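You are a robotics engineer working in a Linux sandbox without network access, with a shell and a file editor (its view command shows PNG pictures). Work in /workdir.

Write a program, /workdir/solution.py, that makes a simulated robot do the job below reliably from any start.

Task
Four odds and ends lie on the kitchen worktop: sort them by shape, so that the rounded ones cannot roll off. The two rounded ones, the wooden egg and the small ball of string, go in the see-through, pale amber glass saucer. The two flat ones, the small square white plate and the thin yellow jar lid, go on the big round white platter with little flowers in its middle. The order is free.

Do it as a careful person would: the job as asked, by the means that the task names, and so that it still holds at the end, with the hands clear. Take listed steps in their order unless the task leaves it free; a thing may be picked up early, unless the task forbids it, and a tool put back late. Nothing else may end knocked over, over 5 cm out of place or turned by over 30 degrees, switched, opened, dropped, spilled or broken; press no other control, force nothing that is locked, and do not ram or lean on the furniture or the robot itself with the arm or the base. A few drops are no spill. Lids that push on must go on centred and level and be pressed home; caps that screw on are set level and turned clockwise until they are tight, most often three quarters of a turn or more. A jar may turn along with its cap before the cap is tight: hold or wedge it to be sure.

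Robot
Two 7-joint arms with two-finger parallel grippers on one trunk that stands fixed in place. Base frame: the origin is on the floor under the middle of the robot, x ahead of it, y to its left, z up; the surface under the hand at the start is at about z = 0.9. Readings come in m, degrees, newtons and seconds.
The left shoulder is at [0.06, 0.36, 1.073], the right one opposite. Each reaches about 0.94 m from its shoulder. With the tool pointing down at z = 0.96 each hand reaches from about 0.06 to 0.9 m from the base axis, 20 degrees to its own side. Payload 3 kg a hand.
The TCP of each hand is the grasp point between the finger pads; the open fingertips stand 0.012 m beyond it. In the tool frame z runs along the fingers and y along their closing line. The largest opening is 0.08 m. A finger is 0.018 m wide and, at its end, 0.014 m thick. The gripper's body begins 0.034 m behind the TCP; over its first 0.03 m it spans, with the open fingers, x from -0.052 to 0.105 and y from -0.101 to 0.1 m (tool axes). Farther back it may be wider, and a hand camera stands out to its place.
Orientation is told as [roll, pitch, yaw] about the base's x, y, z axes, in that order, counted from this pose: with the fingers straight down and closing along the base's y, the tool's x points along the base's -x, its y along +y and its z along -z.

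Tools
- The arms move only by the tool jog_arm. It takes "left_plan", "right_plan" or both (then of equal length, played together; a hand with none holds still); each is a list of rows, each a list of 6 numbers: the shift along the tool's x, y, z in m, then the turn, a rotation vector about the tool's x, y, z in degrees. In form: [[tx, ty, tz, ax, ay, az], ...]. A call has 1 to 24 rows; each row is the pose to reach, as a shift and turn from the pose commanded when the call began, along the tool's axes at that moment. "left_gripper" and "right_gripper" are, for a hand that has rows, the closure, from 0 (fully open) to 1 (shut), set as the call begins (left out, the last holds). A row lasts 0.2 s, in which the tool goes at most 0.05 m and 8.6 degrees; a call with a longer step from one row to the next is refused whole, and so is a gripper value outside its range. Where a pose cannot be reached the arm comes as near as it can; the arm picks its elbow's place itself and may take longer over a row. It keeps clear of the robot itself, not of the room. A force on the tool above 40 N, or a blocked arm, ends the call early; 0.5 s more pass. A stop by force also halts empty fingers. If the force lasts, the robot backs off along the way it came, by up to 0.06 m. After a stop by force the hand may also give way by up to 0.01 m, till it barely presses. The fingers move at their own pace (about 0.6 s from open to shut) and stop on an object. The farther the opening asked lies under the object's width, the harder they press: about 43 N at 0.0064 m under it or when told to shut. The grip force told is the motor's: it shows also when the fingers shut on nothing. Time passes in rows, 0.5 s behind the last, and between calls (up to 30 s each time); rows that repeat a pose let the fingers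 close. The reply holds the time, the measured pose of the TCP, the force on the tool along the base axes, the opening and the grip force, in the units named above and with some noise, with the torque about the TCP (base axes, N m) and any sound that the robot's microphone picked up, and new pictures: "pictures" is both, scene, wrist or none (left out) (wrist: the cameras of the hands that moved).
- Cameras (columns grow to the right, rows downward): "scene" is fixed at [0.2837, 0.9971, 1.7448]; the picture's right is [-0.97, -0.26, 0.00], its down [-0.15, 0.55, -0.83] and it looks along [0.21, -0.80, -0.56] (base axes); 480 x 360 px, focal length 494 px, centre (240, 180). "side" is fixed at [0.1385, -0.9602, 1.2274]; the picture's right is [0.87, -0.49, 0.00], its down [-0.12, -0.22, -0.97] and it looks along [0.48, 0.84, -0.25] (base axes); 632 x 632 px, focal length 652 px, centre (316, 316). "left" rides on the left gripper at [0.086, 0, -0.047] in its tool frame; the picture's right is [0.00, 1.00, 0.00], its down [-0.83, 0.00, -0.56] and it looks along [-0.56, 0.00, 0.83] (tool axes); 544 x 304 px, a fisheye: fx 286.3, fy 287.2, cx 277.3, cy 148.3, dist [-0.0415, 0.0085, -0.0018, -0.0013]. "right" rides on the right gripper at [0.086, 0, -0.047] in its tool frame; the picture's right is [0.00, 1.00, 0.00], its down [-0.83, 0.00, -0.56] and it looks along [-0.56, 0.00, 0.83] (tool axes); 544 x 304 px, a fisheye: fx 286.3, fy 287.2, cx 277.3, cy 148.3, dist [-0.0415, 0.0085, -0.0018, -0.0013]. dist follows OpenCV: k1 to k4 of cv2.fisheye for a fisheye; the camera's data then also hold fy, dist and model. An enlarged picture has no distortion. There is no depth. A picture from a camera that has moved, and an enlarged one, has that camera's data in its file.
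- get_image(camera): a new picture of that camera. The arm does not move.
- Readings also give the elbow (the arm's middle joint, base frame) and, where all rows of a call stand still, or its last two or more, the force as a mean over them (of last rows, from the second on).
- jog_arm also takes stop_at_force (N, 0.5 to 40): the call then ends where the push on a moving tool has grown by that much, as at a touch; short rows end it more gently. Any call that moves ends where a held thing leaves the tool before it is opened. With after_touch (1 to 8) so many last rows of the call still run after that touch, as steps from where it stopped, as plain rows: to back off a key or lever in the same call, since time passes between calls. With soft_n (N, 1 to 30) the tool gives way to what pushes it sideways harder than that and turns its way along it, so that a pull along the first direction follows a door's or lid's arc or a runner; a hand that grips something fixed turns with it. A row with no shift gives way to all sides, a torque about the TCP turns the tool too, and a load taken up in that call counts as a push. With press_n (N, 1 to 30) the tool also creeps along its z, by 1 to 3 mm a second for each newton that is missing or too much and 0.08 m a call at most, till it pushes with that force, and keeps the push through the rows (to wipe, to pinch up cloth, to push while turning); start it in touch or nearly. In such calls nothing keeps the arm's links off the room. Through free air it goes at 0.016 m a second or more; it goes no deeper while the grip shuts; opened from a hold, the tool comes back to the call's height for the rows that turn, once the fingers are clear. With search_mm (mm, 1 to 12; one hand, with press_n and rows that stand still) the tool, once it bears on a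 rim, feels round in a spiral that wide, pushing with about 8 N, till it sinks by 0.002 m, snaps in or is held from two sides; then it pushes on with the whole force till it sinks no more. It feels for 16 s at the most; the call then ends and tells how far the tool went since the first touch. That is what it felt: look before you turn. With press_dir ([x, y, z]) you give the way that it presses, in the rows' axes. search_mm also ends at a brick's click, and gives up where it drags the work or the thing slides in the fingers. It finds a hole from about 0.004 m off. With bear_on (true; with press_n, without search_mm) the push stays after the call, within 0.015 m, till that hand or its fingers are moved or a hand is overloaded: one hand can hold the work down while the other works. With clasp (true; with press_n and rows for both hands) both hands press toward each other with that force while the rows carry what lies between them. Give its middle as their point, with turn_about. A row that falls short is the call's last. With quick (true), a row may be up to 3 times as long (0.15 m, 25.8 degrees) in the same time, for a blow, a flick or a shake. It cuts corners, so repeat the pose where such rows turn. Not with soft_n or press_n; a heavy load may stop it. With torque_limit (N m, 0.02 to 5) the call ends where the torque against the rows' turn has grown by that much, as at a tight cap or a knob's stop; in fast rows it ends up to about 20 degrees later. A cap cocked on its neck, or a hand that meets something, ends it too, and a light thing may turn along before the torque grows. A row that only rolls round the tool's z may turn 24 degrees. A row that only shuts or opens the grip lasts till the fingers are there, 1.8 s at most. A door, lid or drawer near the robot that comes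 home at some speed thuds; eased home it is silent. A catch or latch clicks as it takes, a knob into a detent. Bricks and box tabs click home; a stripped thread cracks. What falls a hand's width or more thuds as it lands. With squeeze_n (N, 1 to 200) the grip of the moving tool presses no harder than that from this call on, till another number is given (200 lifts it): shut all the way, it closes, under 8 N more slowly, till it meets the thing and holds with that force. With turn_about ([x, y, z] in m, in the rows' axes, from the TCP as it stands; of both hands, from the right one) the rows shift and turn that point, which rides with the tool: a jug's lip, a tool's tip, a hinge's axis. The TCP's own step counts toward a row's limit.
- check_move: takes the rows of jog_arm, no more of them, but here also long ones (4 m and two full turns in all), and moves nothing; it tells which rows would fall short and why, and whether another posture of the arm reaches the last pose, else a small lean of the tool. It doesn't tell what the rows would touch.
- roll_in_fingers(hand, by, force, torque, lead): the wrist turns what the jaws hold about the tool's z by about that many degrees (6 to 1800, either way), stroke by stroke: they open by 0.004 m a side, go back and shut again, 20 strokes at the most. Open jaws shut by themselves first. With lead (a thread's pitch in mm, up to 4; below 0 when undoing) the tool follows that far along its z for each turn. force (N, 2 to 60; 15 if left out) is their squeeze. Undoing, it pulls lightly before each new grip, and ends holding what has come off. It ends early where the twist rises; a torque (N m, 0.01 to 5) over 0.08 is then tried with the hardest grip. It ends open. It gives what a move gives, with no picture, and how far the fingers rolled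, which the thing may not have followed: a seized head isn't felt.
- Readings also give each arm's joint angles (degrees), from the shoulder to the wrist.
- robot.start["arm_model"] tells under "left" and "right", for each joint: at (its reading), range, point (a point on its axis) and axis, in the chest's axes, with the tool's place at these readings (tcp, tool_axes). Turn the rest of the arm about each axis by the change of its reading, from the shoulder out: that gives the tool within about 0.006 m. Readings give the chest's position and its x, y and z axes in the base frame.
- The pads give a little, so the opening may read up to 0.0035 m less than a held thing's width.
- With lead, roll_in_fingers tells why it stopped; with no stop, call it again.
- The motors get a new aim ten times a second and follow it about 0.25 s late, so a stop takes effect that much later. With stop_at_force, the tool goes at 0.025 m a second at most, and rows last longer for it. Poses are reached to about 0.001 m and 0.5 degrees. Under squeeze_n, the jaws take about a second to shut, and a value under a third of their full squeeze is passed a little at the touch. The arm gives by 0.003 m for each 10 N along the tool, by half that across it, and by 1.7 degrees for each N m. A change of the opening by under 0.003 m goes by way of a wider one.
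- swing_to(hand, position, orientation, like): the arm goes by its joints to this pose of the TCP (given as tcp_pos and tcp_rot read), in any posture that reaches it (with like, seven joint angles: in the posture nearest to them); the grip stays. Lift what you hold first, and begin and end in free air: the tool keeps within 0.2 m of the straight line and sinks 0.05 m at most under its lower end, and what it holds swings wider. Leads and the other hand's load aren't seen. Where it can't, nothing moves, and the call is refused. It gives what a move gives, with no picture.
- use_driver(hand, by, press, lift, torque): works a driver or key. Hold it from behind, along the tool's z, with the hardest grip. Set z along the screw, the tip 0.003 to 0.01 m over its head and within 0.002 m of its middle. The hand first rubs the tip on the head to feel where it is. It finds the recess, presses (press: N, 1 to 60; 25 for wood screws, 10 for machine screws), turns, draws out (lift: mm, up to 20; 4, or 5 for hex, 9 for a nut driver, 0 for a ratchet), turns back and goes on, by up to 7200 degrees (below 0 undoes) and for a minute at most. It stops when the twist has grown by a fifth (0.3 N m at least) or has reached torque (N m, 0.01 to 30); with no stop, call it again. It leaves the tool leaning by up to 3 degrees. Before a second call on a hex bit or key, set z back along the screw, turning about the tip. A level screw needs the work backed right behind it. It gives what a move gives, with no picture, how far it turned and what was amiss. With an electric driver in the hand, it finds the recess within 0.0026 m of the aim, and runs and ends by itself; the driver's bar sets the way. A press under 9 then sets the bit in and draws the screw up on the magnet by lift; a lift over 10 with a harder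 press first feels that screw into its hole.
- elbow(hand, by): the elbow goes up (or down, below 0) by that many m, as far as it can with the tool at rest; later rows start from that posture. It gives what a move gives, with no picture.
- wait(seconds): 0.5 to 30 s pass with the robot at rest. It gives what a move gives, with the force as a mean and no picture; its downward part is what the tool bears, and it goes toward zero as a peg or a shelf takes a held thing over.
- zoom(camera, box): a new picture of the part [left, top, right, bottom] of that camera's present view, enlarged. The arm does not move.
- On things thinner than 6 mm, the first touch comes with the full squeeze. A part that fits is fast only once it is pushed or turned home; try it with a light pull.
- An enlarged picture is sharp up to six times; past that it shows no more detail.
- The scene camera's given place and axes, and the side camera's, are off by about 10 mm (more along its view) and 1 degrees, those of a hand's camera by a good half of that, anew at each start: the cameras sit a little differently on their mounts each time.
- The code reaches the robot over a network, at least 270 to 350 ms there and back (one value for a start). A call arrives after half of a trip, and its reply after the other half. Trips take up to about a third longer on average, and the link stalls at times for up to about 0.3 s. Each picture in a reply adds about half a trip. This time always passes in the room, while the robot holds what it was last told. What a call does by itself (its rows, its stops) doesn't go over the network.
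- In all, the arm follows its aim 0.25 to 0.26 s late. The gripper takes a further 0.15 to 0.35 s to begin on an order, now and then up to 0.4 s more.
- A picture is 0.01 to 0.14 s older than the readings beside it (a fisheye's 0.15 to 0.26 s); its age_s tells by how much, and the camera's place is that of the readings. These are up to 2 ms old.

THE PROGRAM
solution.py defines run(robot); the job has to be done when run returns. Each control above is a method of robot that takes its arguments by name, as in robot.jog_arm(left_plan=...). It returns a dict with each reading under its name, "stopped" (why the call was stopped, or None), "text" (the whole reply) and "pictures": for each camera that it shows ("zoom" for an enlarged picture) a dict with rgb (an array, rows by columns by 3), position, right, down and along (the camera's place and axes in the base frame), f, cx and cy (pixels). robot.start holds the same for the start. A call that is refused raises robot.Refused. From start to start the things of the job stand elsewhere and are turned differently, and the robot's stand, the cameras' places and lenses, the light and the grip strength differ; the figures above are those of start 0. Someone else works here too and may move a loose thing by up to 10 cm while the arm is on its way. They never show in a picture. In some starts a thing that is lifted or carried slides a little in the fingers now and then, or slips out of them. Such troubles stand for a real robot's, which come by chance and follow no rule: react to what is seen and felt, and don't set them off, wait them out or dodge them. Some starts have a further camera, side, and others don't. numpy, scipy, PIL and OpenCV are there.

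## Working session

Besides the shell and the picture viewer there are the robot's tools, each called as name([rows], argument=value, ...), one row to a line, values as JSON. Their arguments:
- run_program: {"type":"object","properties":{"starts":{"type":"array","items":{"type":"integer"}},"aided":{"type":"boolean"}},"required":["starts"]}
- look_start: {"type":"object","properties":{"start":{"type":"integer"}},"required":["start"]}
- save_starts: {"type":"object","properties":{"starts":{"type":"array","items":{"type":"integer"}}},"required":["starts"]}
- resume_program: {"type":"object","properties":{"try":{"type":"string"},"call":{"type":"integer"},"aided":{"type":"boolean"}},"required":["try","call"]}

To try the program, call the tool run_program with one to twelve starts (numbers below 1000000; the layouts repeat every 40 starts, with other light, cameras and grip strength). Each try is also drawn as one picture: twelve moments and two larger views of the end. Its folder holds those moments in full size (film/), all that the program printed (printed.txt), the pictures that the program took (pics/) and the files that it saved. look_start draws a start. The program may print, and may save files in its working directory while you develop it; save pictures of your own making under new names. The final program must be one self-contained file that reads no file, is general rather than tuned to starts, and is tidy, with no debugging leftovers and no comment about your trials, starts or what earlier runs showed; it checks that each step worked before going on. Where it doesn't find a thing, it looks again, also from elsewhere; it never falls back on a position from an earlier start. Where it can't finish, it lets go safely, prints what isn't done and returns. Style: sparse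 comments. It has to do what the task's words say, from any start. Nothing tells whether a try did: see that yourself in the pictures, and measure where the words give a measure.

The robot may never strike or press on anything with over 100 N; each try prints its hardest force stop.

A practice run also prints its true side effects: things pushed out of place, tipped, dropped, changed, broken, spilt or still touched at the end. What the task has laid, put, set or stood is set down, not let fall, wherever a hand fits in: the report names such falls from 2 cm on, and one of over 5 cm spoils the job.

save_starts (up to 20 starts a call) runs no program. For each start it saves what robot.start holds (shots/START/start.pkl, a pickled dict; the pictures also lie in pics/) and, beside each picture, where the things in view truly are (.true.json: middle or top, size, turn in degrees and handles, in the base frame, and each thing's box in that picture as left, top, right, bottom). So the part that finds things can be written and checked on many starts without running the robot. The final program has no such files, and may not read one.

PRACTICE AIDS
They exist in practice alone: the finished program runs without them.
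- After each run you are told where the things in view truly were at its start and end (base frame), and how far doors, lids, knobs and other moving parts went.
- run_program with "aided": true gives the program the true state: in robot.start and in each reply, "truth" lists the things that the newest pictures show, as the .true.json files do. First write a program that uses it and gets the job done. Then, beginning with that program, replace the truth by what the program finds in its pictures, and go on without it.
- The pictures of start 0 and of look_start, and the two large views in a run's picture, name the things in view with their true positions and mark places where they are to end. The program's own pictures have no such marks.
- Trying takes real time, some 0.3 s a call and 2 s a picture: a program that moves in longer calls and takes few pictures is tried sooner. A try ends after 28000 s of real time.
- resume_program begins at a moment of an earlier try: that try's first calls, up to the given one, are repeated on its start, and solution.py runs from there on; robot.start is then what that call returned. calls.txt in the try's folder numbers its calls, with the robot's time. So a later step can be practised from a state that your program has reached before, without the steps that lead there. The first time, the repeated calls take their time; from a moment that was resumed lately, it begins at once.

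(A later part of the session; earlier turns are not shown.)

```bash
cd /workdir && cat src/a_head.py src/b_see.py
```

```text
"""Sort four things by shape: egg and ball into the saucer, square plate and lid onto the platter.

The hand cameras calibrate themselves, map the worktop by stereo and find the things by their
outlines. Every move is checked against that map, every step against what is seen and felt.

A pose is (x, y, z, yaw, lean about x, lean about y) in metres and degrees, in the base frame.
A spot tells how a thing lies: (x, y, z of its foot, turn in radians, x and y of its upright axis).
A turn of 0 marks what is round from above; at any other, the barrel-shaped ball lies on its side.
"""
import heapq
from collections import Counter
from dataclasses import dataclass
from functools import cached_property
from itertools import islice, product

import cv2
import numpy as np
from scipy import ndimage
from scipy.optimize import least_squares
from scipy.spatial import cKDTree
from scipy.spatial.transform import Rotation

HANDS = ("left", "right")
TOOL_DOWN = np.diag([-1.0, 1.0, -1.0])
UP = np.array([0.0, 0.0, 1.0])
ALL_ROUND = np.radians(np.arange(0, 360, 7.5))
WORKTOP_Z = 0.9
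HEADROOM = 0.45
FINGERTIP = 0.012
FULL_GAP = 0.08
SQUEEZE = 28
TOUCH = 3.5
APPROACH = 0.055
CARRY = 0.046
TALL = 0.05
WORKING_ROOM, LOOKING_ROOM = 0.025, 0.07
LIKELY = 0.28
NORMAL_BOX, WIDE_BOX = [66, 140, 488, 156], [0, 0, 544, 304]

# The shut hand in the tool frame, mirrored in y: tip, finger, body, rear block, camera, wrist.
HAND_BOXES = np.array([((-0.0095, 0.0, -0.015), (0.0095, 0.014, FINGERTIP)),
                       ((-0.0095, 0.0, -0.040), (0.0095, 0.026, -0.008)),
                       ((-0.026, -0.101, -0.110), (0.026, 0.101, -0.034)),
                       ((-0.052, -0.101, -0.110), (0.033, 0.101, -0.045)),
                       ((0.020, -0.016, -0.100), (0.103, 0.016, -0.049)),
                       ((-0.080, -0.080, -0.150), (0.050, 0.080, -0.100)),
                       ((-0.050, -0.050, -0.290), (0.050, 0.050, -0.140))])


class Setback(Exception):
    """A step did not work out; the job goes on from a new look."""


@dataclass(frozen=True, eq=False)
class Kind:
    """`sure` is the likeness that settles it, and `relief` the weight of stereo depth in that.

    `tint` bounds how much more yellow and more red it is than its surroundings.
    """
    name: str
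    shape: str
    radius: float
    height: float
    sure: float
    tint: tuple
    relief: float = 0.0
    turns: tuple = (0.0,)
    half_length: float = 0.0
    floor_radius: float = 0.0
    floor_height: float = 0.0


EGG = Kind("wooden egg", "oval", 0.0205, 0.040, 0.57, ((0.03, 0.35), (-0.01, 0.40)), relief=0.08,
           turns=tuple(np.radians(range(10, 180, 20))), half_length=0.030)
BALL = Kind("ball of string", "barrel", 0.020, 0.042, 0.57, ((0.02, 0.25), (-0.2, 0.2)), relief=0.2,
            turns=tuple(np.radians(range(0, 181, 30))))
LID = Kind("yellow lid", "drum", 0.0385, 0.011, 0.45, ((0.20, 0.90), (-0.15, 0.20)))
PLATE = Kind("square plate", "square", 0.050, 0.010, 0.52, ((-0.15, 0.03), (-0.30, 0.06)),
             turns=tuple(np.radians(range(3, 90, 6))), floor_height=0.0047)
SAUCER = Kind("glass saucer", "dish", 0.078, 0.021, 0.48, ((-0.03, 0.20), (-0.10, 0.15)),
              floor_radius=0.050, floor_height=0.005)
PLATTER = Kind("platter", "dish", 0.148, 0.022, 0.55, ((-0.15, 0.05), (-0.30, 0.02)),
               floor_radius=0.096, floor_height=0.006)
GOALS = {PLATE: PLATTER, LID: PLATTER, EGG: SAUCER, BALL: SAUCER}
DISHES, FLAT, ROUNDED = (PLATTER, SAUCER), (PLATE, LID), (EGG, BALL)
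PARTNERS = {PLATE: LID, LID: PLATE, EGG: BALL, BALL: EGG}


def heading(angle):
    return np.stack([np.cos(angle), np.sin(angle)], -1)


def unit(vectors):
    return vectors / np.linalg.norm(vectors, axis=-1, keepdims=True)


def apart(a, b):
    """Distance over the worktop."""
    return np.linalg.norm(np.asarray(a)[..., :2] - np.asarray(b)[..., :2], axis=-1)


def grid(*axes):
    """All combinations of the values, as one flat array for each axis."""
    return [values.ravel() for values in np.meshgrid(*axes, indexing="ij")]


def disc(centre, radius, step):
    line = np.arange(-int(radius / step), int(radius / step) + 1) * step
    offsets = np.transpose(grid(line, line))
    return centre[:2] + offsets[np.linalg.norm(offsets, axis=1) <= radius]


def thinned(points, cell):
    """Indices of one point for each cube of that size."""
    codes = np.int64(points / cell) @ (1 << 16) ** np.arange(points.shape[1])
    return np.unique(codes, return_index=True)[1]


def rotation(pose):
    lean = Rotation.from_rotvec(pose[..., [4, 5, 3]] * [1, 1, 0], degrees=True)
    yaw = Rotation.from_rotvec(pose[..., 3:4] * UP, degrees=True)
    return (lean * yaw).as_matrix() @ TOOL_DOWN


def thing_axes(spots):
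    """Along, across and up, as rows."""
    up = np.concatenate([spots[..., 4:], np.sqrt(1 - (spots[..., 4:] ** 2).sum(-1))[..., None]], -1)
    across = unit(np.cross(up, np.insert(heading(spots[..., 3]), 2, 0, -1)))
    return np.stack([np.cross(across, up), across, up], -2)


def posed(position, yaw, pitch=0.0, roll=0.0):
    """Pitch leans the fingers ahead along the yaw, roll leans them to its left."""
    lean = (roll - 1j * pitch) * np.exp(1j * np.radians(yaw))
    return np.concatenate([position, np.stack([yaw, lean.real, lean.imag], -1)], -1)


def shifted(pose, shift):
    return pose + np.concatenate([shift, np.zeros_like(shift)], -1)


def backed(pose, distance):
    return shifted(pose, -distance * rotation(pose)[..., 2])


def hand_boxes(gap):
    """Low and high corners of the boxes, with the fingers that far apart."""
    spread = np.outer(np.arange(len(HAND_BOXES)) < 2, (0, 0.5, 0))
    return [HAND_BOXES[:, end] + np.multiply.outer(gap, spread) for end in (0, 1)]


def dish_height(dish, distance):
    """How high a dish's surface is at that distance from its middle; 0 beyond its rim."""
    return np.interp(abs(distance), (dish.floor_radius, dish.radius),
                     (dish.floor_height, dish.height), right=0)


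def extent(kind, angle):
    """How far a thing reaches from its middle, at that angle to its length."""
    along, across = abs(np.cos(angle)), abs(np.sin(angle))
    if kind.shape == "square":
        return kind.radius * (along + across)
    return np.hypot((kind.half_length or kind.radius) * along, kind.radius * across)


def reach(kind, spots, origin):
    """How far a thing at each of the spots reaches from `origin`, in all directions."""
    offsets = (spots[..., :2] - origin[:2]) @ heading(ALL_ROUND).T
    return offsets + extent(kind, ALL_ROUND - spots[..., 3:4])


def gap_between(kind, spots, other, other_spot):
    return (-reach(kind, spots, other_spot) - extent(other, ALL_ROUND - other_spot[3])).max(-1)


def surface(kind, spot):
    """Points on a thing's surface; a dish's flat floor is left out."""
    if kind.shape == "dish":
        radii = np.linspace(kind.floor_radius + 0.004, kind.radius, 7)
        layers = zip(radii / kind.radius, dish_height(kind, radii))
    elif kind.shape == "oval":
        angles = np.linspace(0.2, np.pi - 0.2, 9)
        layers = zip(np.sin(angles), kind.height / 2 * (1 - np.cos(angles)))
    else:
        layers = [(1, z) for z in np.linspace(0, kind.height, 2 + int(kind.height / 0.01))]
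        layers += [(scale, kind.height) for scale in (0.25, 0.5, 0.75)]
    ring = heading(np.linspace(0, 2 * np.pi, 8 * int(kind.radius * 160), endpoint=False))
    if kind.shape == "square":
        ring /= abs(ring).max(1, keepdims=True)
    ring *= (kind.half_length or kind.radius, kind.radius)
    points = np.vstack([np.insert(scale * ring, 2, z, 1) for scale, z in layers])
    return spot[:3] + points @ thing_axes(spot)

# ---------------------------------------------------------------------------------- pictures

def colour(rgb):
    """Log brightness, yellowness and redness."""
    r, g, b = np.moveaxis(np.log(np.float32(rgb) + 10), -1, 0)
    return np.stack([(r + g + b) / 3, g - b - 1.2 * (r - g), r - g], -1)


class View:
    """One undistorted picture of a hand camera; `hidden` holds point sets that block it."""

    def __init__(self, picture, mount, hidden):
        self.rgb = picture["rgb"]
        self.f = picture["f"]
        self.middle = complex(picture["cx"] - 0.5, picture["cy"] - 0.5)
        u, _, v = np.linalg.svd(np.stack([picture[k] for k in ("right", "down", "along")], 1))
        self.given_axes, self.given_origin = u @ v, np.array(picture["position"])
        self.mount, self.pair = mount, None
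        blocked = np.zeros(self.rgb.shape[:2], np.uint8)
        for points in hidden:
            pixels, depth = self.project(points)
            pixels = pixels[depth > 0.01]
            if len(pixels) > 2:
                hull = cv2.convexHull(np.int32(np.stack([pixels.real, pixels.imag], 1)))
                cv2.fillConvexPoly(blocked, hull, 1)
        self.open = cv2.dilate(blocked, np.ones((25, 25), np.uint8)) == 0
        self.open[[0, -1]] = self.open[:, [0, -1]] = False

    @property
    def axes(self):
        return self.given_axes @ self.mount.turn

    @property
    def origin(self):
        return self.given_origin + self.given_axes @ self.mount.shift

    def project(self, points):
        """Pixels as complex numbers (column + i row), and depths."""
        local = np.float32(points - self.origin) @ np.float32(self.axes)
        scale = np.float32(self.f) / np.maximum(local[..., 2], 1e-3)
        return (local[..., 0] + 1j * local[..., 1]) * scale + self.middle, local[..., 2]

    def index(self, pixels):
        rows, columns = self.open.shape
        return (np.clip(pixels.imag + 0.5, 0, rows - 1).astype(np.int32),
                np.clip(pixels.real + 0.5, 0, columns - 1).astype(np.int32))

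    def rays(self, pixels):
        slope = (pixels - self.middle) / self.f
        return np.stack([slope.real, slope.imag, np.ones(slope.shape)], -1)

    @cached_property
    def edges(self):
        """Edge direction (doubled angle, length up to 127), finely and coarsely smoothed."""
        channels = colour(cv2.GaussianBlur(np.float32(self.rgb), (0, 0), 0.7))
        channels *= np.float32([1.0, 0.7, 1.5]) / 32
        x, y = cv2.Scharr(channels, -1, 1, 0), cv2.Scharr(channels, -1, 0, 1)
        xx, yy, xy = (np.einsum("ijk,ijk->ij", *slopes) for slopes in ((x, x), (y, y), (x, y)))
        tensor = np.dstack([xx - yy, 2 * xy, xx + yy + 0.012 ** 2])
        smoothed = (cv2.GaussianBlur(tensor, (0, 0), sigma) for sigma in (0.7, 1.8))
        return [np.uint8(128.5 + 127 * t[..., :2] / t[..., 2:]) for t in smoothed]

    def edges_at(self, pixels, fine):
        """As complex numbers of length up to 1."""
        where = np.complex64(pixels)[..., None].view(np.float32)
        values = cv2.remap(self.edges[0 if fine else 1], where, None, cv2.INTER_LINEAR)
        return ((np.float32(values) - 128) / 127).view(np.complex64)[..., 0]

    @cached_property
    def features(self):
        grey = cv2.createCLAHE(2.0, (4, 4)).apply(cv2.cvtColor(self.rgb, cv2.COLOR_RGB2GRAY))
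        sift = cv2.SIFT_create(1500, contrastThreshold=0.015, enable_precise_upscale=True)
        points, codes = sift.detectAndCompute(grey, np.uint8(self.open))
        rays = self.rays(np.array([complex(*p.pt) for p in points], complex))
        return rays, unit(codes) if points else None


class Mount:
    """How a hand camera really sits, from features that its views share and the level worktop."""
    USUAL_ERROR = np.repeat([0.005, 0.01], 3)

    def __init__(self):
        self.error = np.zeros(6)
        self.shift, self.turn = np.zeros(3), np.eye(3)
        self.views, self.pairs, self.rays = [], np.zeros((0, 2), int), np.zeros((0, 2, 3))
        self.ground, self.seen_in = np.zeros((0, 3)), np.zeros(0, int)

    def stereo(self, views):
        """The depth of two views; the first few pairs also serve to calibrate the camera."""
        if len(self.views) >= 20:
            return Stereo(*views)
        for view in views:
            self.add(view)
        self.solve()
        pair = Stereo(*views)
        ground = pair.local[abs(pair.points[:, 2] - WORKTOP_Z) < 0.03][::100]
        self.ground = np.r_[self.ground, ground]
        self.seen_in = np.r_[self.seen_in, np.full(len(ground), self.views.index(pair.view))]
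        self.solve()
        return pair

    def add(self, view):
        rays, codes = view.features
        for i, other in list(enumerate(self.views))[-8:]:
            moved = np.linalg.norm(other.given_origin - view.given_origin) > 0.02
            if moved and min(len(rays), len(other.features[0])) > 10:
                unlike = 1 - other.features[1] @ codes.T
                nearest, least = unlike.argmin(1), unlike.min(1)
                unlike[np.arange(len(unlike)), nearest] = 2
                good = np.flatnonzero(least < 0.6 * unlike.min(1))
                good = good[::len(good) // 150 + 1]
                matched = np.stack([other.features[0][good], rays[nearest[good]]], 1)
                self.rays = np.r_[self.rays, matched]
                self.pairs = np.r_[self.pairs, np.tile([i, len(self.views)], (len(good), 1))]
        self.views.append(view)

    def misses(self, error):
        """By how many pixels matched rays pass each other, and how high the ground points lie."""
        given = np.array([view.given_axes for view in self.views])
        axes = given @ Rotation.from_rotvec(error[3:]).as_matrix()
        eyes = np.array([view.given_origin for view in self.views]) + given @ error[:3]
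        a, b = unit(np.einsum("npij,npj->pni", axes[self.pairs], self.rays))
        base = eyes[self.pairs[:, 1]] - eyes[self.pairs[:, 0]]
        spread = np.sqrt((np.cross(base, a) ** 2 + np.cross(base, b) ** 2).sum(1))
        heights = (axes[self.seen_in, 2] * self.ground).sum(1) + eyes[self.seen_in, 2]
        return np.r_[self.views[0].f * (np.cross(a, b) * base).sum(1) / spread,
                     (heights - WORKTOP_Z) / 0.007]

    def solve(self):
        """Gauss-Newton steps that trust the far-off misses less and less."""
        for scale in (4.0, 2.0, 1.0, 0.5, 0.3, 0.3):
            misses = self.misses(self.error)
            slopes = [(self.misses(self.error + step) - misses) / 1e-5 for step in 1e-5 * np.eye(6)]
            weights = 1 / (1 + (misses / scale) ** 2)
            system = np.r_[np.transpose(slopes) * weights[:, None], np.diag(1 / self.USUAL_ERROR)]
            wanted = np.r_[misses * weights, self.error / self.USUAL_ERROR]
            self.error = self.error - np.linalg.lstsq(system, wanted, rcond=None)[0]
        self.shift, self.turn = self.error[:3], Rotation.from_rotvec(self.error[3:]).as_matrix()


class Stereo:
    """Depth from two views that lie side by side; it is kept in the pixels of `view`."""

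    def __init__(self, view, other):
        if (other.origin - view.origin) @ view.axes[:, 0] < 0:
            view, other = other, view
        base = other.origin - view.origin
        down = unit(np.cross(view.axes[:, 2], base))
        level = np.stack([unit(base), down, np.cross(unit(base), down)], 1)
        lens = np.array([[view.f, 0, view.middle.real], [0, view.f, view.middle.imag], [0, 0, 1]])
        size = view.open.shape[::-1]
        warps = [lens @ level.T @ v.axes @ np.linalg.inv(lens) for v in (view, other)]
        left, right = (cv2.warpPerspective(self.texture(v), w, size)
                       for v, w in zip((view, other), warps))
        shift = self.match(left, right)
        shift = cv2.warpPerspective(shift, warps[0], size,
                                    flags=cv2.INTER_NEAREST | cv2.WARP_INVERSE_MAP)
        shift = np.where((shift > 12) & view.open, shift, np.nan)[::2, ::2]
        rows, columns = 2 * np.indices(shift.shape)
        rays = view.rays(columns + 1j * rows)
        self.view, self.base, view.pair = view, np.linalg.norm(base), self
        self.depth = np.float32(view.f * self.base / shift / (rays @ (view.axes.T @ level[:, 2])))
        self.local = np.float32(rays * self.depth[..., None])[np.isfinite(shift)]

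    @staticmethod
    def texture(view):
        brightness = colour(cv2.GaussianBlur(np.float32(view.rgb), (0, 0), 0.7))[..., 0]
        detail = brightness - cv2.GaussianBlur(brightness, (0, 0), 4)
        detail /= np.sqrt(cv2.GaussianBlur(detail * detail, (0, 0), 4)) + 0.012
        return detail * view.open

    @staticmethod
    def match(left, right, span=128):
        matcher = cv2.StereoSGBM_create(0, span, 7, P1=400, P2=3200, disp12MaxDiff=1,
                                        preFilterCap=40, uniquenessRatio=12,
                                        mode=cv2.STEREO_SGBM_MODE_HH)
        padded = np.uint8(np.clip(128 + 50 * np.pad([left, right], ((0, 0), (16, 16), (span, 0))),
                                  0, 255))
        raw = np.vstack([matcher.compute(*padded[:, top:top + 160])[16:-16, span:]
                         for top in range(0, len(left), 128)])
        rows, columns = np.indices(raw.shape, np.float32)
        moved = cv2.remap(right, columns - raw / np.float32(16), rows, cv2.INTER_LINEAR)
        both, first, second = (cv2.blur(i, (9, 9)) for i in (left * moved, left ** 2, moved ** 2))
        raw[both < 0.6 * np.sqrt(abs(first * second) + 1e-6)] = 0
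        return cv2.filterSpeckles(raw, 0, 150, 16)[0] / np.float32(16)

    @property
    def points(self):
        return self.local @ self.view.axes.T + self.view.origin

    def beyond(self, points):
        """How far behind the points a surface is seen, in units of the accuracy; NaN if none is."""
        pixels, depth = self.view.project(points)
        accuracy = 0.004 + 0.7 * depth ** 2 / (self.view.f * self.base)
        rows, columns = self.view.index(pixels)
        seen = np.where(depth > 0.05, self.depth[rows // 2, columns // 2], np.nan)
        return (seen - depth) / accuracy

    def votes(self, points):
        """For points on a surface that is seen, against those seen through; more if near."""
        beyond, squares = self.beyond(points), ((points - self.view.origin) ** 2).sum(1)
        return ((abs(beyond) < 1) - 1.0 * (beyond > 1.5)) / squares


# ---------------------------------------------------------------------------- finding things

def outline(kind, spots, eye, count):
    """The contour that a thing shows to a camera at `eye`, for each of the spots."""
    circle = np.insert(heading(np.linspace(0, 2 * np.pi, count, endpoint=False)), 2, 0, 1)
    axes = thing_axes(spots)
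    middle = spots[:, None, :3] + kind.height / 2 * axes[:, 2:]
    if kind.shape == "barrel":
        axes = np.where(spots[:, 3, None, None] == 0, axes, np.roll(axes, -1, 1))
    return middle + contour(kind, circle, (eye - middle) @ axes.transpose(0, 2, 1)) @ axes


def contour(kind, circle, sight):
    """The contour in the thing's own axes and from its middle, where the camera is at `sight`."""
    if kind.shape == "oval":
        sizes = np.array([kind.half_length, kind.radius, kind.height / 2])
        sight = sight / sizes
        near = 1 / (sight ** 2).sum(2, keepdims=True)
        first = unit(np.cross(sight, [0.01, 0.02, 1.0]))
        ring = circle[:, :1] * first + circle[:, 1:2] * unit(np.cross(sight, first))
        return (sight * near + np.sqrt(abs(1 - near)) * ring) * sizes
    if kind.shape == "square":
        circle = np.clip(1.15 * circle / abs(circle).max(1, keepdims=True), -0.98, 0.98)
    if kind.shape in ("square", "dish"):
        return kind.radius * circle + UP * (kind.height / 2 - 0.0015)
    sight = sight * np.copysign(1, sight[..., 2:])
    facing = np.clip(2.6 * circle @ unit(sight * [1, 1, 0] + 1e-9).transpose(0, 2, 1), -1, 1)
    if kind.shape == "drum":
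        return kind.radius * circle - UP * 0.39 * kind.height * facing
    rounding = 0.6 * kind.radius
    core = (kind.radius - rounding) * circle - UP * (kind.height / 2 - rounding) * facing
    return core + rounding * unit(np.cross(np.roll(core, -1, 1) - np.roll(core, 1, 1), sight))


def match(kind, spots, views, fine):
    """How well the outline at each spot follows the edges of the views, from about 0 to 1."""
    total, weight = np.zeros(len(spots)), np.full(len(spots), 0.25)
    up = thing_axes(spots)[:, 2]
    for view in views:
        pixels, depth = view.project(spots[:, :3])
        sight = view.origin - spots[:, :3]
        distance = np.linalg.norm(sight, axis=1)
        face_on = np.clip(3 * (sight * up).sum(1) / distance - 0.5, 0, 1)
        inside = abs(pixels - view.middle) < view.f * (1.3 + kind.radius / distance)
        some = np.flatnonzero(inside & (depth > 0.04) & (distance < 0.85))
        if not len(some):
            continue
        pixels, _ = view.project(outline(kind, spots[some], view.origin, 96 if fine else 32))
        tangent = (np.roll(pixels, 1, 1) - np.roll(pixels, -1, 1)) ** 2
        seen = view.open[view.index(pixels)]
        nearness = (face_on * np.minimum(0.35 / distance, 1.5) ** 2)[some]
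        agreement = -(view.edges_at(pixels, fine) * tangent.conj()).real / (abs(tangent) + 1e-9)
        total[some] += nearness * (seen * agreement).mean(1)
        weight[some] += nearness * np.sqrt(seen.mean(1))
    return total / weight


def tint(kind, spot, views):
    """Colour inside the outline less the colour just outside it."""
    steps, weights = [], []
    for view in views:
        pixels, depth = view.project(outline(kind, spot[None], view.origin, 32)[0])
        middle = pixels.mean()
        inner, outer = (view.index(middle + np.outer(k, pixels - middle).ravel())
                        for k in ((0.3, 0.5, 0.7), 1 + np.array([0.012, 0.02]) / kind.radius))
        if depth.min() > 0.03 and min(view.open[inner].mean(), view.open[outer].mean()) > 0.4:
            inner, outer = (np.median(colour(view.rgb[i][view.open[i]]), 0) for i in (inner, outer))
            steps.append(inner - outer)
            weights.append(depth.mean() ** -2)
    return np.average(steps, 0, weights) if steps else np.zeros(3)


def refine(kind, spot, views):
    for step in (0.002, 0.0007, 0.00025):
        line = np.arange(-2, 3) * step
        turns = line[::2] / kind.radius * (2 if kind is EGG else 1) if spot[3] else 0
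        spots = spot + np.transpose(grid(line, line, 0, turns, 0, 0))
        for _ in range(3):
            scores = match(kind, spots, views, True)
            best = spots[scores.argmax()]
            if np.allclose(best, spot):
                break
            spots, spot = spots + best - spot, best
    return spot, scores.max()


def candidates(kind, spots, views, count):
    """The best few of the spots, refined, each with the score of its outline."""
    batches = np.array_split(spots, len(spots) // 2000 + 1)
    scores = np.hstack([match(kind, batch, views, False) for batch in batches])
    found = []
    while len(found) < count and len(scores) and scores.max() > 0.15:
        spot = spots[scores.argmax()]
        scores[apart(spots, spot) < 0.016] = 0
        found.append(refine(kind, spot, views))
    return found


def relief(kind, spot, views):
    """From 1 where stereo sees just the thing's surface to -1 where it sees something else."""
    points, total, weight = surface(kind, spot), 0.0, 1e-6
    outward = unit(points - spot[:3] - UP * kind.height / 2)
    for view in views:
        if view.pair:
            facing = points[(outward * unit(view.origin - points)).sum(1) > 0.35]
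            miss = abs(view.pair.beyond(facing))
            nearness = np.isfinite(miss).any() / ((spot[:3] - view.origin) ** 2).sum()
            total += nearness * ((miss < 1).sum() - (miss > 1.5).sum()) / max(len(miss), 1)
            weight += nearness
    return total / weight


def likeness(kind, spot, score, views):
    """The outline's score, less a penalty for the wrong colour, and with the evidence of depth."""
    low, high = np.array(kind.tint).T
    steps = tint(kind, spot, views)[1:]
    off_colour = np.maximum(0, np.maximum(low - steps, steps - high)).sum()
    return score - 1.5 * off_colour + kind.relief * relief(kind, spot, views)


def distinct_likeness(kind, spot, score, views):
    """As likeness, but egg and ball must each fit the place better than the other does."""
    value = likeness(kind, spot, score, views)
    if kind in ROUNDED and value > 0.2:
        rival, line = PARTNERS[kind], np.arange(-3, 4) * 0.003
        spots = np.transpose(grid(spot[0] + line, spot[1] + line, spot[2], rival.turns, 0, 0))
        for fit in candidates(rival, spots, views, 1):
            value -= 2 * max(0.0, likeness(rival, *fit, views) - value)
    return value


def detect(kind, spots, views, count, known):
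    """(likeness, spot) pairs, best first; close to a `known` spot a fair outline is enough."""
    fits = candidates(kind, spots, views, count)
    if known is not None:
        fits += candidates(kind, spots[apart(spots, known) < 0.015], views, 1)
    found = []
    for spot, score in sorted(fits, key=lambda fit: -fit[1]):
        if all(apart(spot, other) > kind.radius for _, other in found):
            trust = 0.0 if known is None else np.exp(-(apart(spot, known) / 0.03) ** 2)
            value = (trust * (score + kind.sure - LIKELY)
                     + (1 - trust) * distinct_likeness(kind, spot, score, views))
            found.append((value, spot))
    return sorted(found, key=lambda pair: -pair[0])
```

```bash
cd /workdir && cat src/c_room.py src/d_arm.py
```

```text
# ---------------------------------------------------------------------------------- the room

def solid(points, level):
    """The points without the specks that false stereo matches leave in the air."""
    if not len(points):
        return points
    cells = tuple(np.int32((points - points.min(0)) / 0.008).T)
    filled = np.zeros(np.max(cells, 1) + 1, bool)
    filled[cells] = True
    group = ndimage.label(filled, np.ones((3, 3, 3)))[0][cells]
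    size, low = np.bincount(group), np.bincount(group, points[:, 2] < level + 0.03)
    return points[(size >= np.where(low > 0, 8, 40))[group]]


class Room:
    """The worktop, what stands on it, and where the things of the job were last seen."""
    CELL, CORNER, SHAPE = 0.005, np.array([-0.1, -1.2]), (280, 480)

    def __init__(self):
        self.level = WORKTOP_Z
        self.pairs, self.spots, self.history, self.blocked_grasps = [], {}, [], []
        self.points = self.raised = np.zeros((0, 3))

    def add(self, pair, limbs):
        points = pair.points
        keep = (points[:, 2] > self.level - 0.03) & (points[:, 2] < self.level + 0.5)
        keep &= (apart(points, (0, 0)) < 1.25) & (cKDTree(limbs).query(points)[0] > 0.13)
        keep = np.flatnonzero(keep)
        pair.local = pair.local[keep[thinned(points[keep], 0.004)]]
        self.pairs.append(pair)
        self.points = np.vstack([p.points for p in self.pairs])
        heights = self.points[:, 2]
        if (abs(heights - self.level) < 0.01).sum() > 2000:
            for band in (0.02, 0.008, 0.004):
                self.level = np.median(heights[abs(heights - self.level) < band])
        raised = self.points[heights > self.level + 0.014]
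        raised = raised[thinned(raised, 0.005)]
        self.raised = raised[sum(p.votes(raised) for p in self.pairs) > 0.5]

    def views(self):
        return [pair.view for pair in self.pairs[-24:]]

    def note(self, kind, spot):
        self.spots[kind] = spot
        self.history.append((kind, spot))

    def clutter(self):
        """Raised points that do not belong to a thing of the job, where it is or has been."""
        points = self.raised
        for kind, spot in self.history:
            beside = apart(points, spot) > extent(kind, ALL_ROUND).max() + 0.012
            points = points[beside | (points[:, 2] > spot[2] + 0.06)]
        return solid(points, self.level)

    def obstacles(self, *ignored):
        things = [surface(kind, spot) for kind, spot in self.spots.items() if kind not in ignored]
        return np.vstack([self.clutter(), *things])

    def rests(self, kind, places):
        """The spots where a thing would lie at these places; a flat one tilts on a dish's rim."""
        spots = np.c_[places, np.full(len(places), self.level), np.zeros((len(places), 3))]
        span = 0.93 * kind.radius if kind in FLAT else 0.001
        for dish in DISHES:
            if kind not in DISHES and dish in self.spots:
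                outward, rim = places - self.spots[dish][:2] + 1e-9, dish.radius
                middle = np.linalg.norm(outward, axis=1)
                inner = np.where((middle - span < rim) & (rim < middle), rim, middle - span)
                outer = np.where((middle <= rim) & (rim < middle + span), rim, middle + span)
                slope = (dish_height(dish, outer) - dish_height(dish, inner)) / (outer - inner)
                spots[:, 2] += dish_height(dish, inner) + slope * (middle - inner)
                spots[:, 4:] -= (kind in FLAT) * np.sin(np.arctan(slope))[:, None] * unit(outward)
        return spots

    def worktop(self, bare=False):
        """Places on the worktop, or on its bare parts, and how far inside the edges they are."""
        tolerance, hole = (0.005, 0.04) if bare else (0.03, 0.075)
        points = self.points[abs(self.points[:, 2] - self.level) < tolerance]
        cells = np.int32((points[:, :2] - self.CORNER) / self.CELL)
        cells = cells[((cells >= 0) & (cells < self.SHAPE)).all(1)]
        seen = np.zeros(self.SHAPE, np.uint8)
        seen[tuple(cells.T)] = 1
        seen = cv2.morphologyEx(seen, cv2.MORPH_CLOSE, np.ones((int(hole / self.CELL) | 1,) * 2))
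        seen = seen if bare else ndimage.binary_fill_holes(seen)
        inside = ndimage.distance_transform_edt(seen)[seen > 0] * self.CELL
        return (np.argwhere(seen) + 0.5) * self.CELL + self.CORNER, inside

    def holds(self, dish, kind):
        if dish not in self.spots or kind not in self.spots:
            return False
        return reach(kind, self.spots[kind], self.spots[dish]).max() < dish.radius - 0.004


class Space:
    """Tells how much room an arm's hand, and what it holds, has among some obstacle points."""
    ROUNDING = 0.005

    def __init__(self, arm, room, points, ample):
        self.arm, self.room, self.points, self.ample = arm, room, np.float32(points), ample
        self.tree = cKDTree(points, balanced_tree=False)

    def nearest(self, points, limit):
        return self.tree.query(points, distance_upper_bound=limit)[0]

    def distances(self, poses, gaps):
        """From the hand at each pose to the nearest low and tall point; below 0 if inside."""
        middles, size = backed(poses, 0.11)[:, :3], 0.185 + self.ample
        around = (self.points > middles.min(0) - size) & (self.points < middles.max(0) + size)
        near, axes = self.points[around.all(1)], np.float32(rotation(poses).transpose(0, 2, 1))
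        local = axes @ near.T - axes @ np.float32(poses[:, :3, None])
        local[:, 1] = abs(local[:, 1])
        boxes = np.float32(HAND_BOXES)[..., None]
        close = (local > boxes.min((0, 1)) - self.ample) & (local < boxes.max((0, 1)) + self.ample)
        which, point = np.nonzero(close.all(1))
        from_tcp = np.ascontiguousarray(local[which, :, point].T)
        from_finger = from_tcp - np.float32(np.outer((0, 0.5, 0), gaps[which]))
        cores = zip(boxes[:, 0] + self.ROUNDING, boxes[:, 1] - self.ROUNDING)
        squares = [((points - np.clip(points, *core)) ** 2).sum(0)
                   for points, core in zip([from_finger] * 2 + [from_tcp] * len(boxes), cores)]
        distances = np.full((2, len(poses)), self.ample)
        tall = np.int32(near[point, 2] > self.room.level + TALL)
        np.minimum.at(distances, (tall, which),
                      np.sqrt(np.min(squares, 0), dtype=float) - self.ROUNDING)
        return distances

    def clearance(self, poses, gaps, load=None):
        """For each pose, the room to low things and to tall ones, up to `ample`."""
        gaps, turns = np.broadcast_to(gaps, len(poses)), rotation(poses)
        low, high = hand_boxes(gaps)
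        up = turns[:, None, 2].copy()
        up[..., 1] = -abs(up[..., 1])
        lowest = poses[:, 2:3] - self.room.level + np.minimum(low * up, high * up).sum(2)
        below, beside = self.distances(poses, gaps)
        below = np.minimum(below, lowest[:, 2:].min(1))
        below[lowest[:, :2].min(1) <= 0] = -self.ROUNDING
        if load is not None:
            held = load @ turns.transpose(0, 2, 1) + poses[:, None, :3]
            below = np.minimum(below, self.nearest(held, self.ample).min(1))
        wrist = self.nearest(self.arm.wrist(poses), 0.085 + self.ample) - 0.085
        return np.c_[below, np.minimum(beside, wrist)]

    def ranked(self, poses, costs, gaps, least):
        """Indices of reachable poses with enough clearance, cheapest and roomiest first."""
        gaps = np.broadcast_to(gaps, len(poses))
        order = np.argsort(costs)[:np.isfinite(costs).sum()]
        order = order[self.arm.leeway(poses[order]) > 0][:4000] if len(order) else order
        waiting = []
        for first in range(0, len(order), 40):
            some = order[first:first + 40]
            while waiting and waiting[0][0] <= costs[some[0]]:
                yield heapq.heappop(waiting)[1]
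            rooms = self.clearance(poses[some], gaps[some])
            tightness = 8 * (1 - rooms / self.ample) ** 2 + 600 * np.maximum(0, 0.006 - rooms)
            for j in np.flatnonzero(rooms.min(1) >= least):
                heapq.heappush(waiting, (costs[some[j]] + tightness[j].sum(), some[j]))
        while waiting:
            yield heapq.heappop(waiting)[1]

    def approachable(self, poses, costs, gaps, least):
        """As ranked, but only poses that the hand can come to and leave along its fingers."""
        gaps, backs = np.broadcast_to(gaps, len(poses)), np.linspace(0, APPROACH, 5)[1:, None]
        for i in self.ranked(poses, costs, gaps, least):
            if self.clearance(backed(poses[i], backs), gaps[i]).min() >= least:
                yield i

    def ways(self, goal):
        """Waypoints to the goal, best first; what is held should stay well over the worktop."""
        ends = np.array([self.arm.pose, goal])
        outward = ends[:, :2] - self.arm.shoulder[:2]
        spare = np.maximum(np.linalg.norm(outward, axis=1, keepdims=True) - 0.36, 0)
        across = np.cross(UP, ends[1, :3] - ends[0, :3]) / (apart(*ends) + 0.01)
        asides = (0, 0.05, -0.05, 0.1, -0.1) if self.arm.held else (0,)
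        ways, costs = [], []
        for rise, back, aside in product((0, 0.02, 0.05, 0.09, 0.14, 0.2), (0, 0.05, 0.11, 0.2),
                                         asides):
            corners = ends.copy()
            corners[:, 2] = np.maximum(ends[:, 2], ends[:, 2].min() + rise)
            corners[:, :2] -= np.minimum(back, spare) * unit(outward)
            bend = [shifted(corners.mean(0), aside * across)] if aside else []
            ways.append([corners[0], *bend, corners[1], goal])
            costs.append(6 * rise + back + abs(aside))
        if self.arm.held:
            places, inside = self.room.worktop()
            safe = cKDTree(np.r_[places[inside > 0.065], ends[:, :2]])
            costs = np.add(costs, [10 * safe.query(np.array(way)[:, :2])[0].max() for way in ways])
        return [ways[i] for i in np.argsort(costs, kind="stable")]

    def route(self, goal, onward=()):
        """The best clear way to the goal, or None; it may be tight only near tight ends."""
        arm = self.arm
        ends = np.array([arm.pose, goal])
        at_ends = self.clearance(ends, arm.gap, arm.load) - 0.002
        least_leeway = min(-1.0, arm.leeway(arm.pose) - 0.2)

        def clear(way):
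            poses = between([arm.pose, *way], 0.01, 5)
            from_ends = np.linalg.norm(poses[:, None, :3] - ends[:, :3], axis=2, keepdims=True)
            needed = np.minimum((at_ends + 0.1 * from_ends).min(1), 0.56 * self.ample)
            return (arm.leeway(poses).min() > least_leeway
                    and (self.clearance(poses, arm.gap, arm.load) >= needed).all())

        ways = islice(filter(clear, self.ways(goal)), 4)
        return next((way for way in ways if arm.can_follow([*way, *onward])), None)


# ---------------------------------------------------------------------------------- the arms

def step_count(a, b, stride, twist):
    steps = max(np.linalg.norm((b - a)[:3]) / stride, np.linalg.norm((b - a)[3:]) / twist)
    return int(np.ceil(steps - 1e-6))


def between(way, stride, twist):
    """Evenly spaced poses along the waypoints, without the first."""
    poses = np.vstack([np.linspace(a, b, step_count(a, b, stride, twist) + 1)[1:]
                       for a, b in zip(way, way[1:])])
    return poses if len(poses) else np.array(way[-1:])


class Arm:
    """One arm; `pose` is what it was last told, `measured` where it really is."""
    pose = np.zeros(6)

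    def __init__(self, robot, side):
        self.robot, self.side, self.reading = robot, side, robot.start
        self.mirror = 1 if side == "right" else -1
        self.shoulder = np.add(robot.start["chest position"],
                               robot.start["arm_model"][side]["point"][0])
        self.home = posed(self.shoulder + [0.30, -0.03 * self.mirror, 0.10], 0)
        self.pose = self.measured
        self.mount = Mount()
        self.held = self.load = None

    @property
    def gap(self):
        return self.reading[f"{self.side}_finger_gap"]

    @property
    def parked(self):
        return np.allclose(self.pose, self.home)

    @property
    def measured(self):
        turn = Rotation.from_euler("xyz", self.reading[f"{self.side}_tcp_rot"], degrees=True)
        axis = np.cross(UP, turn.apply(UP))
        lean = Rotation.from_rotvec(axis / np.sinc(np.arcsin(np.linalg.norm(axis)) / np.pi))
        yaw = (lean.inv() * turn).as_rotvec(degrees=True)[2]
        yaw += 360 * round((self.pose[3] - yaw) / 360)
        return np.r_[self.reading[f"{self.side}_tcp_pos"], yaw, lean.as_rotvec(degrees=True)[:2]]

    def in_base_frame(self, points):
        return points @ rotation(self.measured).T + self.measured[:3]

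    def limbs(self):
        """Points along the arm, from the shoulder to the gripper."""
        joints = [self.shoulder, self.reading[f"{self.side}_elbow"], self.wrist(self.pose),
                  backed(self.pose, 0.24)[:3], backed(self.pose, 0.06)[:3]]
        return np.vstack([np.linspace(a, b, 10) for a, b in zip(joints, joints[1:])])

    def bearing(self, places):
        offset = places[..., :2] - self.shoulder[:2]
        return np.degrees(np.arctan2(offset[..., 1], offset[..., 0]))

    def wrist(self, poses):
        axis = rotation(poses)[..., 2]
        flange = poses[..., :3] - 0.207 * axis
        inward = self.shoulder - flange
        return flange + 0.088 * unit(inward - axis * (inward * axis).sum(-1, keepdims=True))

    def leeway(self, poses):
        """Above 0 within the arm's span and twist and, far out, low enough for wall cabinets."""
        span = np.linalg.norm(self.wrist(poses) - self.shoulder, axis=-1)
        twist = self.mirror * (poses[..., 3] - self.bearing(poses))
        top = backed(poses, 0.3)
        near, low = (0.69 - apart(top, (0, 0))) / 0.03, (WORKTOP_Z + HEADROOM - top[..., 2]) / 0.01
        return np.min([np.maximum(near, low), (span - 0.215) / 0.01, (0.704 - span) / 0.008,
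                       (154 - abs(twist - 46)) / 6], 0)

    def plan(self, poses):
        """The poses as rows of shifts and turns along the tool's present axes."""
        axes = rotation(self.pose)
        turns = Rotation.from_matrix(axes.T @ rotation(poses)).as_rotvec(degrees=True)
        for before, now in zip(turns, turns[1:]):
            if np.linalg.norm(now - before) > 180:
                now -= 360 * unit(now)
        return {f"{self.side}_plan": np.c_[(poses[:, :3] - self.pose[:3]) @ axes, turns].tolist()}

    def can_follow(self, way):
        try:
            reply = self.robot.check_move(**self.plan(between([self.pose, *way], 0.2, 40)))
        except self.robot.Refused:
            return False
        return "fall short" not in reply["text"]

    def jog(self, poses, **options):
        """Play the poses; tell whether a touch ended the call."""
        try:
            self.reading = self.robot.jog_arm(**self.plan(poses), **options)
        except self.robot.Refused as refusal:
            raise Setback(f"a move of the {self.side} arm was refused: {refusal}") from None
        stopped, line = self.reading["stopped"], between([self.pose, *poses], 0.0002, 1)
        self.pose = poses[-1]
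        if stopped:
            self.pose = line[np.linalg.norm(line[:, :3] - self.measured[:3], axis=1).argmin()]
        touched = bool(stopped) and "as much as was asked" in stopped
        error = self.measured - self.pose
        astray = np.linalg.norm(error[:3]) > 0.012 or abs(error[3:]).max() > 4
        if astray or (stopped and not touched):
            self.pose = self.measured
            raise Setback(f"the {self.side} arm did not get through: {stopped or 'it fell short'}")
        return touched

    def follow(self, way, stride=0.03):
        """Go through the waypoints, easing into each, in as few calls as will do."""
        batch, start = [], self.pose
        for end in between([start, *way], 22 * stride, 22 * 4.8):
            count = step_count(start, end, stride, 4.8) + 1
            share = np.linspace(0, 1, count + 1)[1:]
            if len(batch) + count > 24:
                self.jog(np.array(batch))
                batch = []
            batch += list(start + np.outer(share ** 2 * (3 - 2 * share), end - start))
            start = end
        self.jog(np.array(batch + batch[-1:])[:24])

    def nudge(self, shift):
        self.follow([shifted(self.pose, shift)], stride=0.012)

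    def settle(self, position, tolerance):
        """Work off the arm's own error, down to `tolerance` along the closing line."""
        for _ in range(4):
            error = position - self.measured[:3]
            across = error @ rotation(self.pose)[:, 1]
            if abs(across) < tolerance and np.linalg.norm(error) < 0.0035:
                return
            self.nudge(error)

    def feel(self, shift, creep=0.022):
        """Move by that much, the last `creep` of it very slowly; stop at a touch and tell of it."""
        end = shifted(self.pose, shift)
        slow = shifted(end, -unit(shift) * min(creep, np.linalg.norm(shift)))
        poses = np.vstack([between([self.pose, slow], 0.005, 1), between([slow, end], 0.002, 1)])
        return any(self.jog(poses[i:i + 24], stop_at_force=TOUCH) for i in range(0, len(poses), 24))

    def grip(self, gap):
        closure = {f"{self.side}_gripper": float(np.clip(1 - gap / FULL_GAP, 0, 1))}
        for _ in range(3):
            before = self.gap
            self.jog(np.tile(self.pose, (3, 1)), squeeze_n=SQUEEZE, **closure)
            gripping = gap == 0 and self.reading[f"{self.side}_grasp_force"] > 0.5 * SQUEEZE
            if gripping or abs(self.gap - gap) < 0.002 or abs(self.gap - before) < 0.0003:
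                return

    def view(self, box=NORMAL_BOX):
        picture = self.robot.zoom(camera=self.side, box=box)["pictures"]["zoom"]
        parts = [np.transpose(grid(*zip(low, high))) * (1, side, 1)
                 for low, high in islice(zip(*hand_boxes(self.gap)), 3) for side in (-1, 1)]
        parts += [self.load] if self.held else []
        return View(picture, self.mount, map(self.in_base_frame, parts))
```

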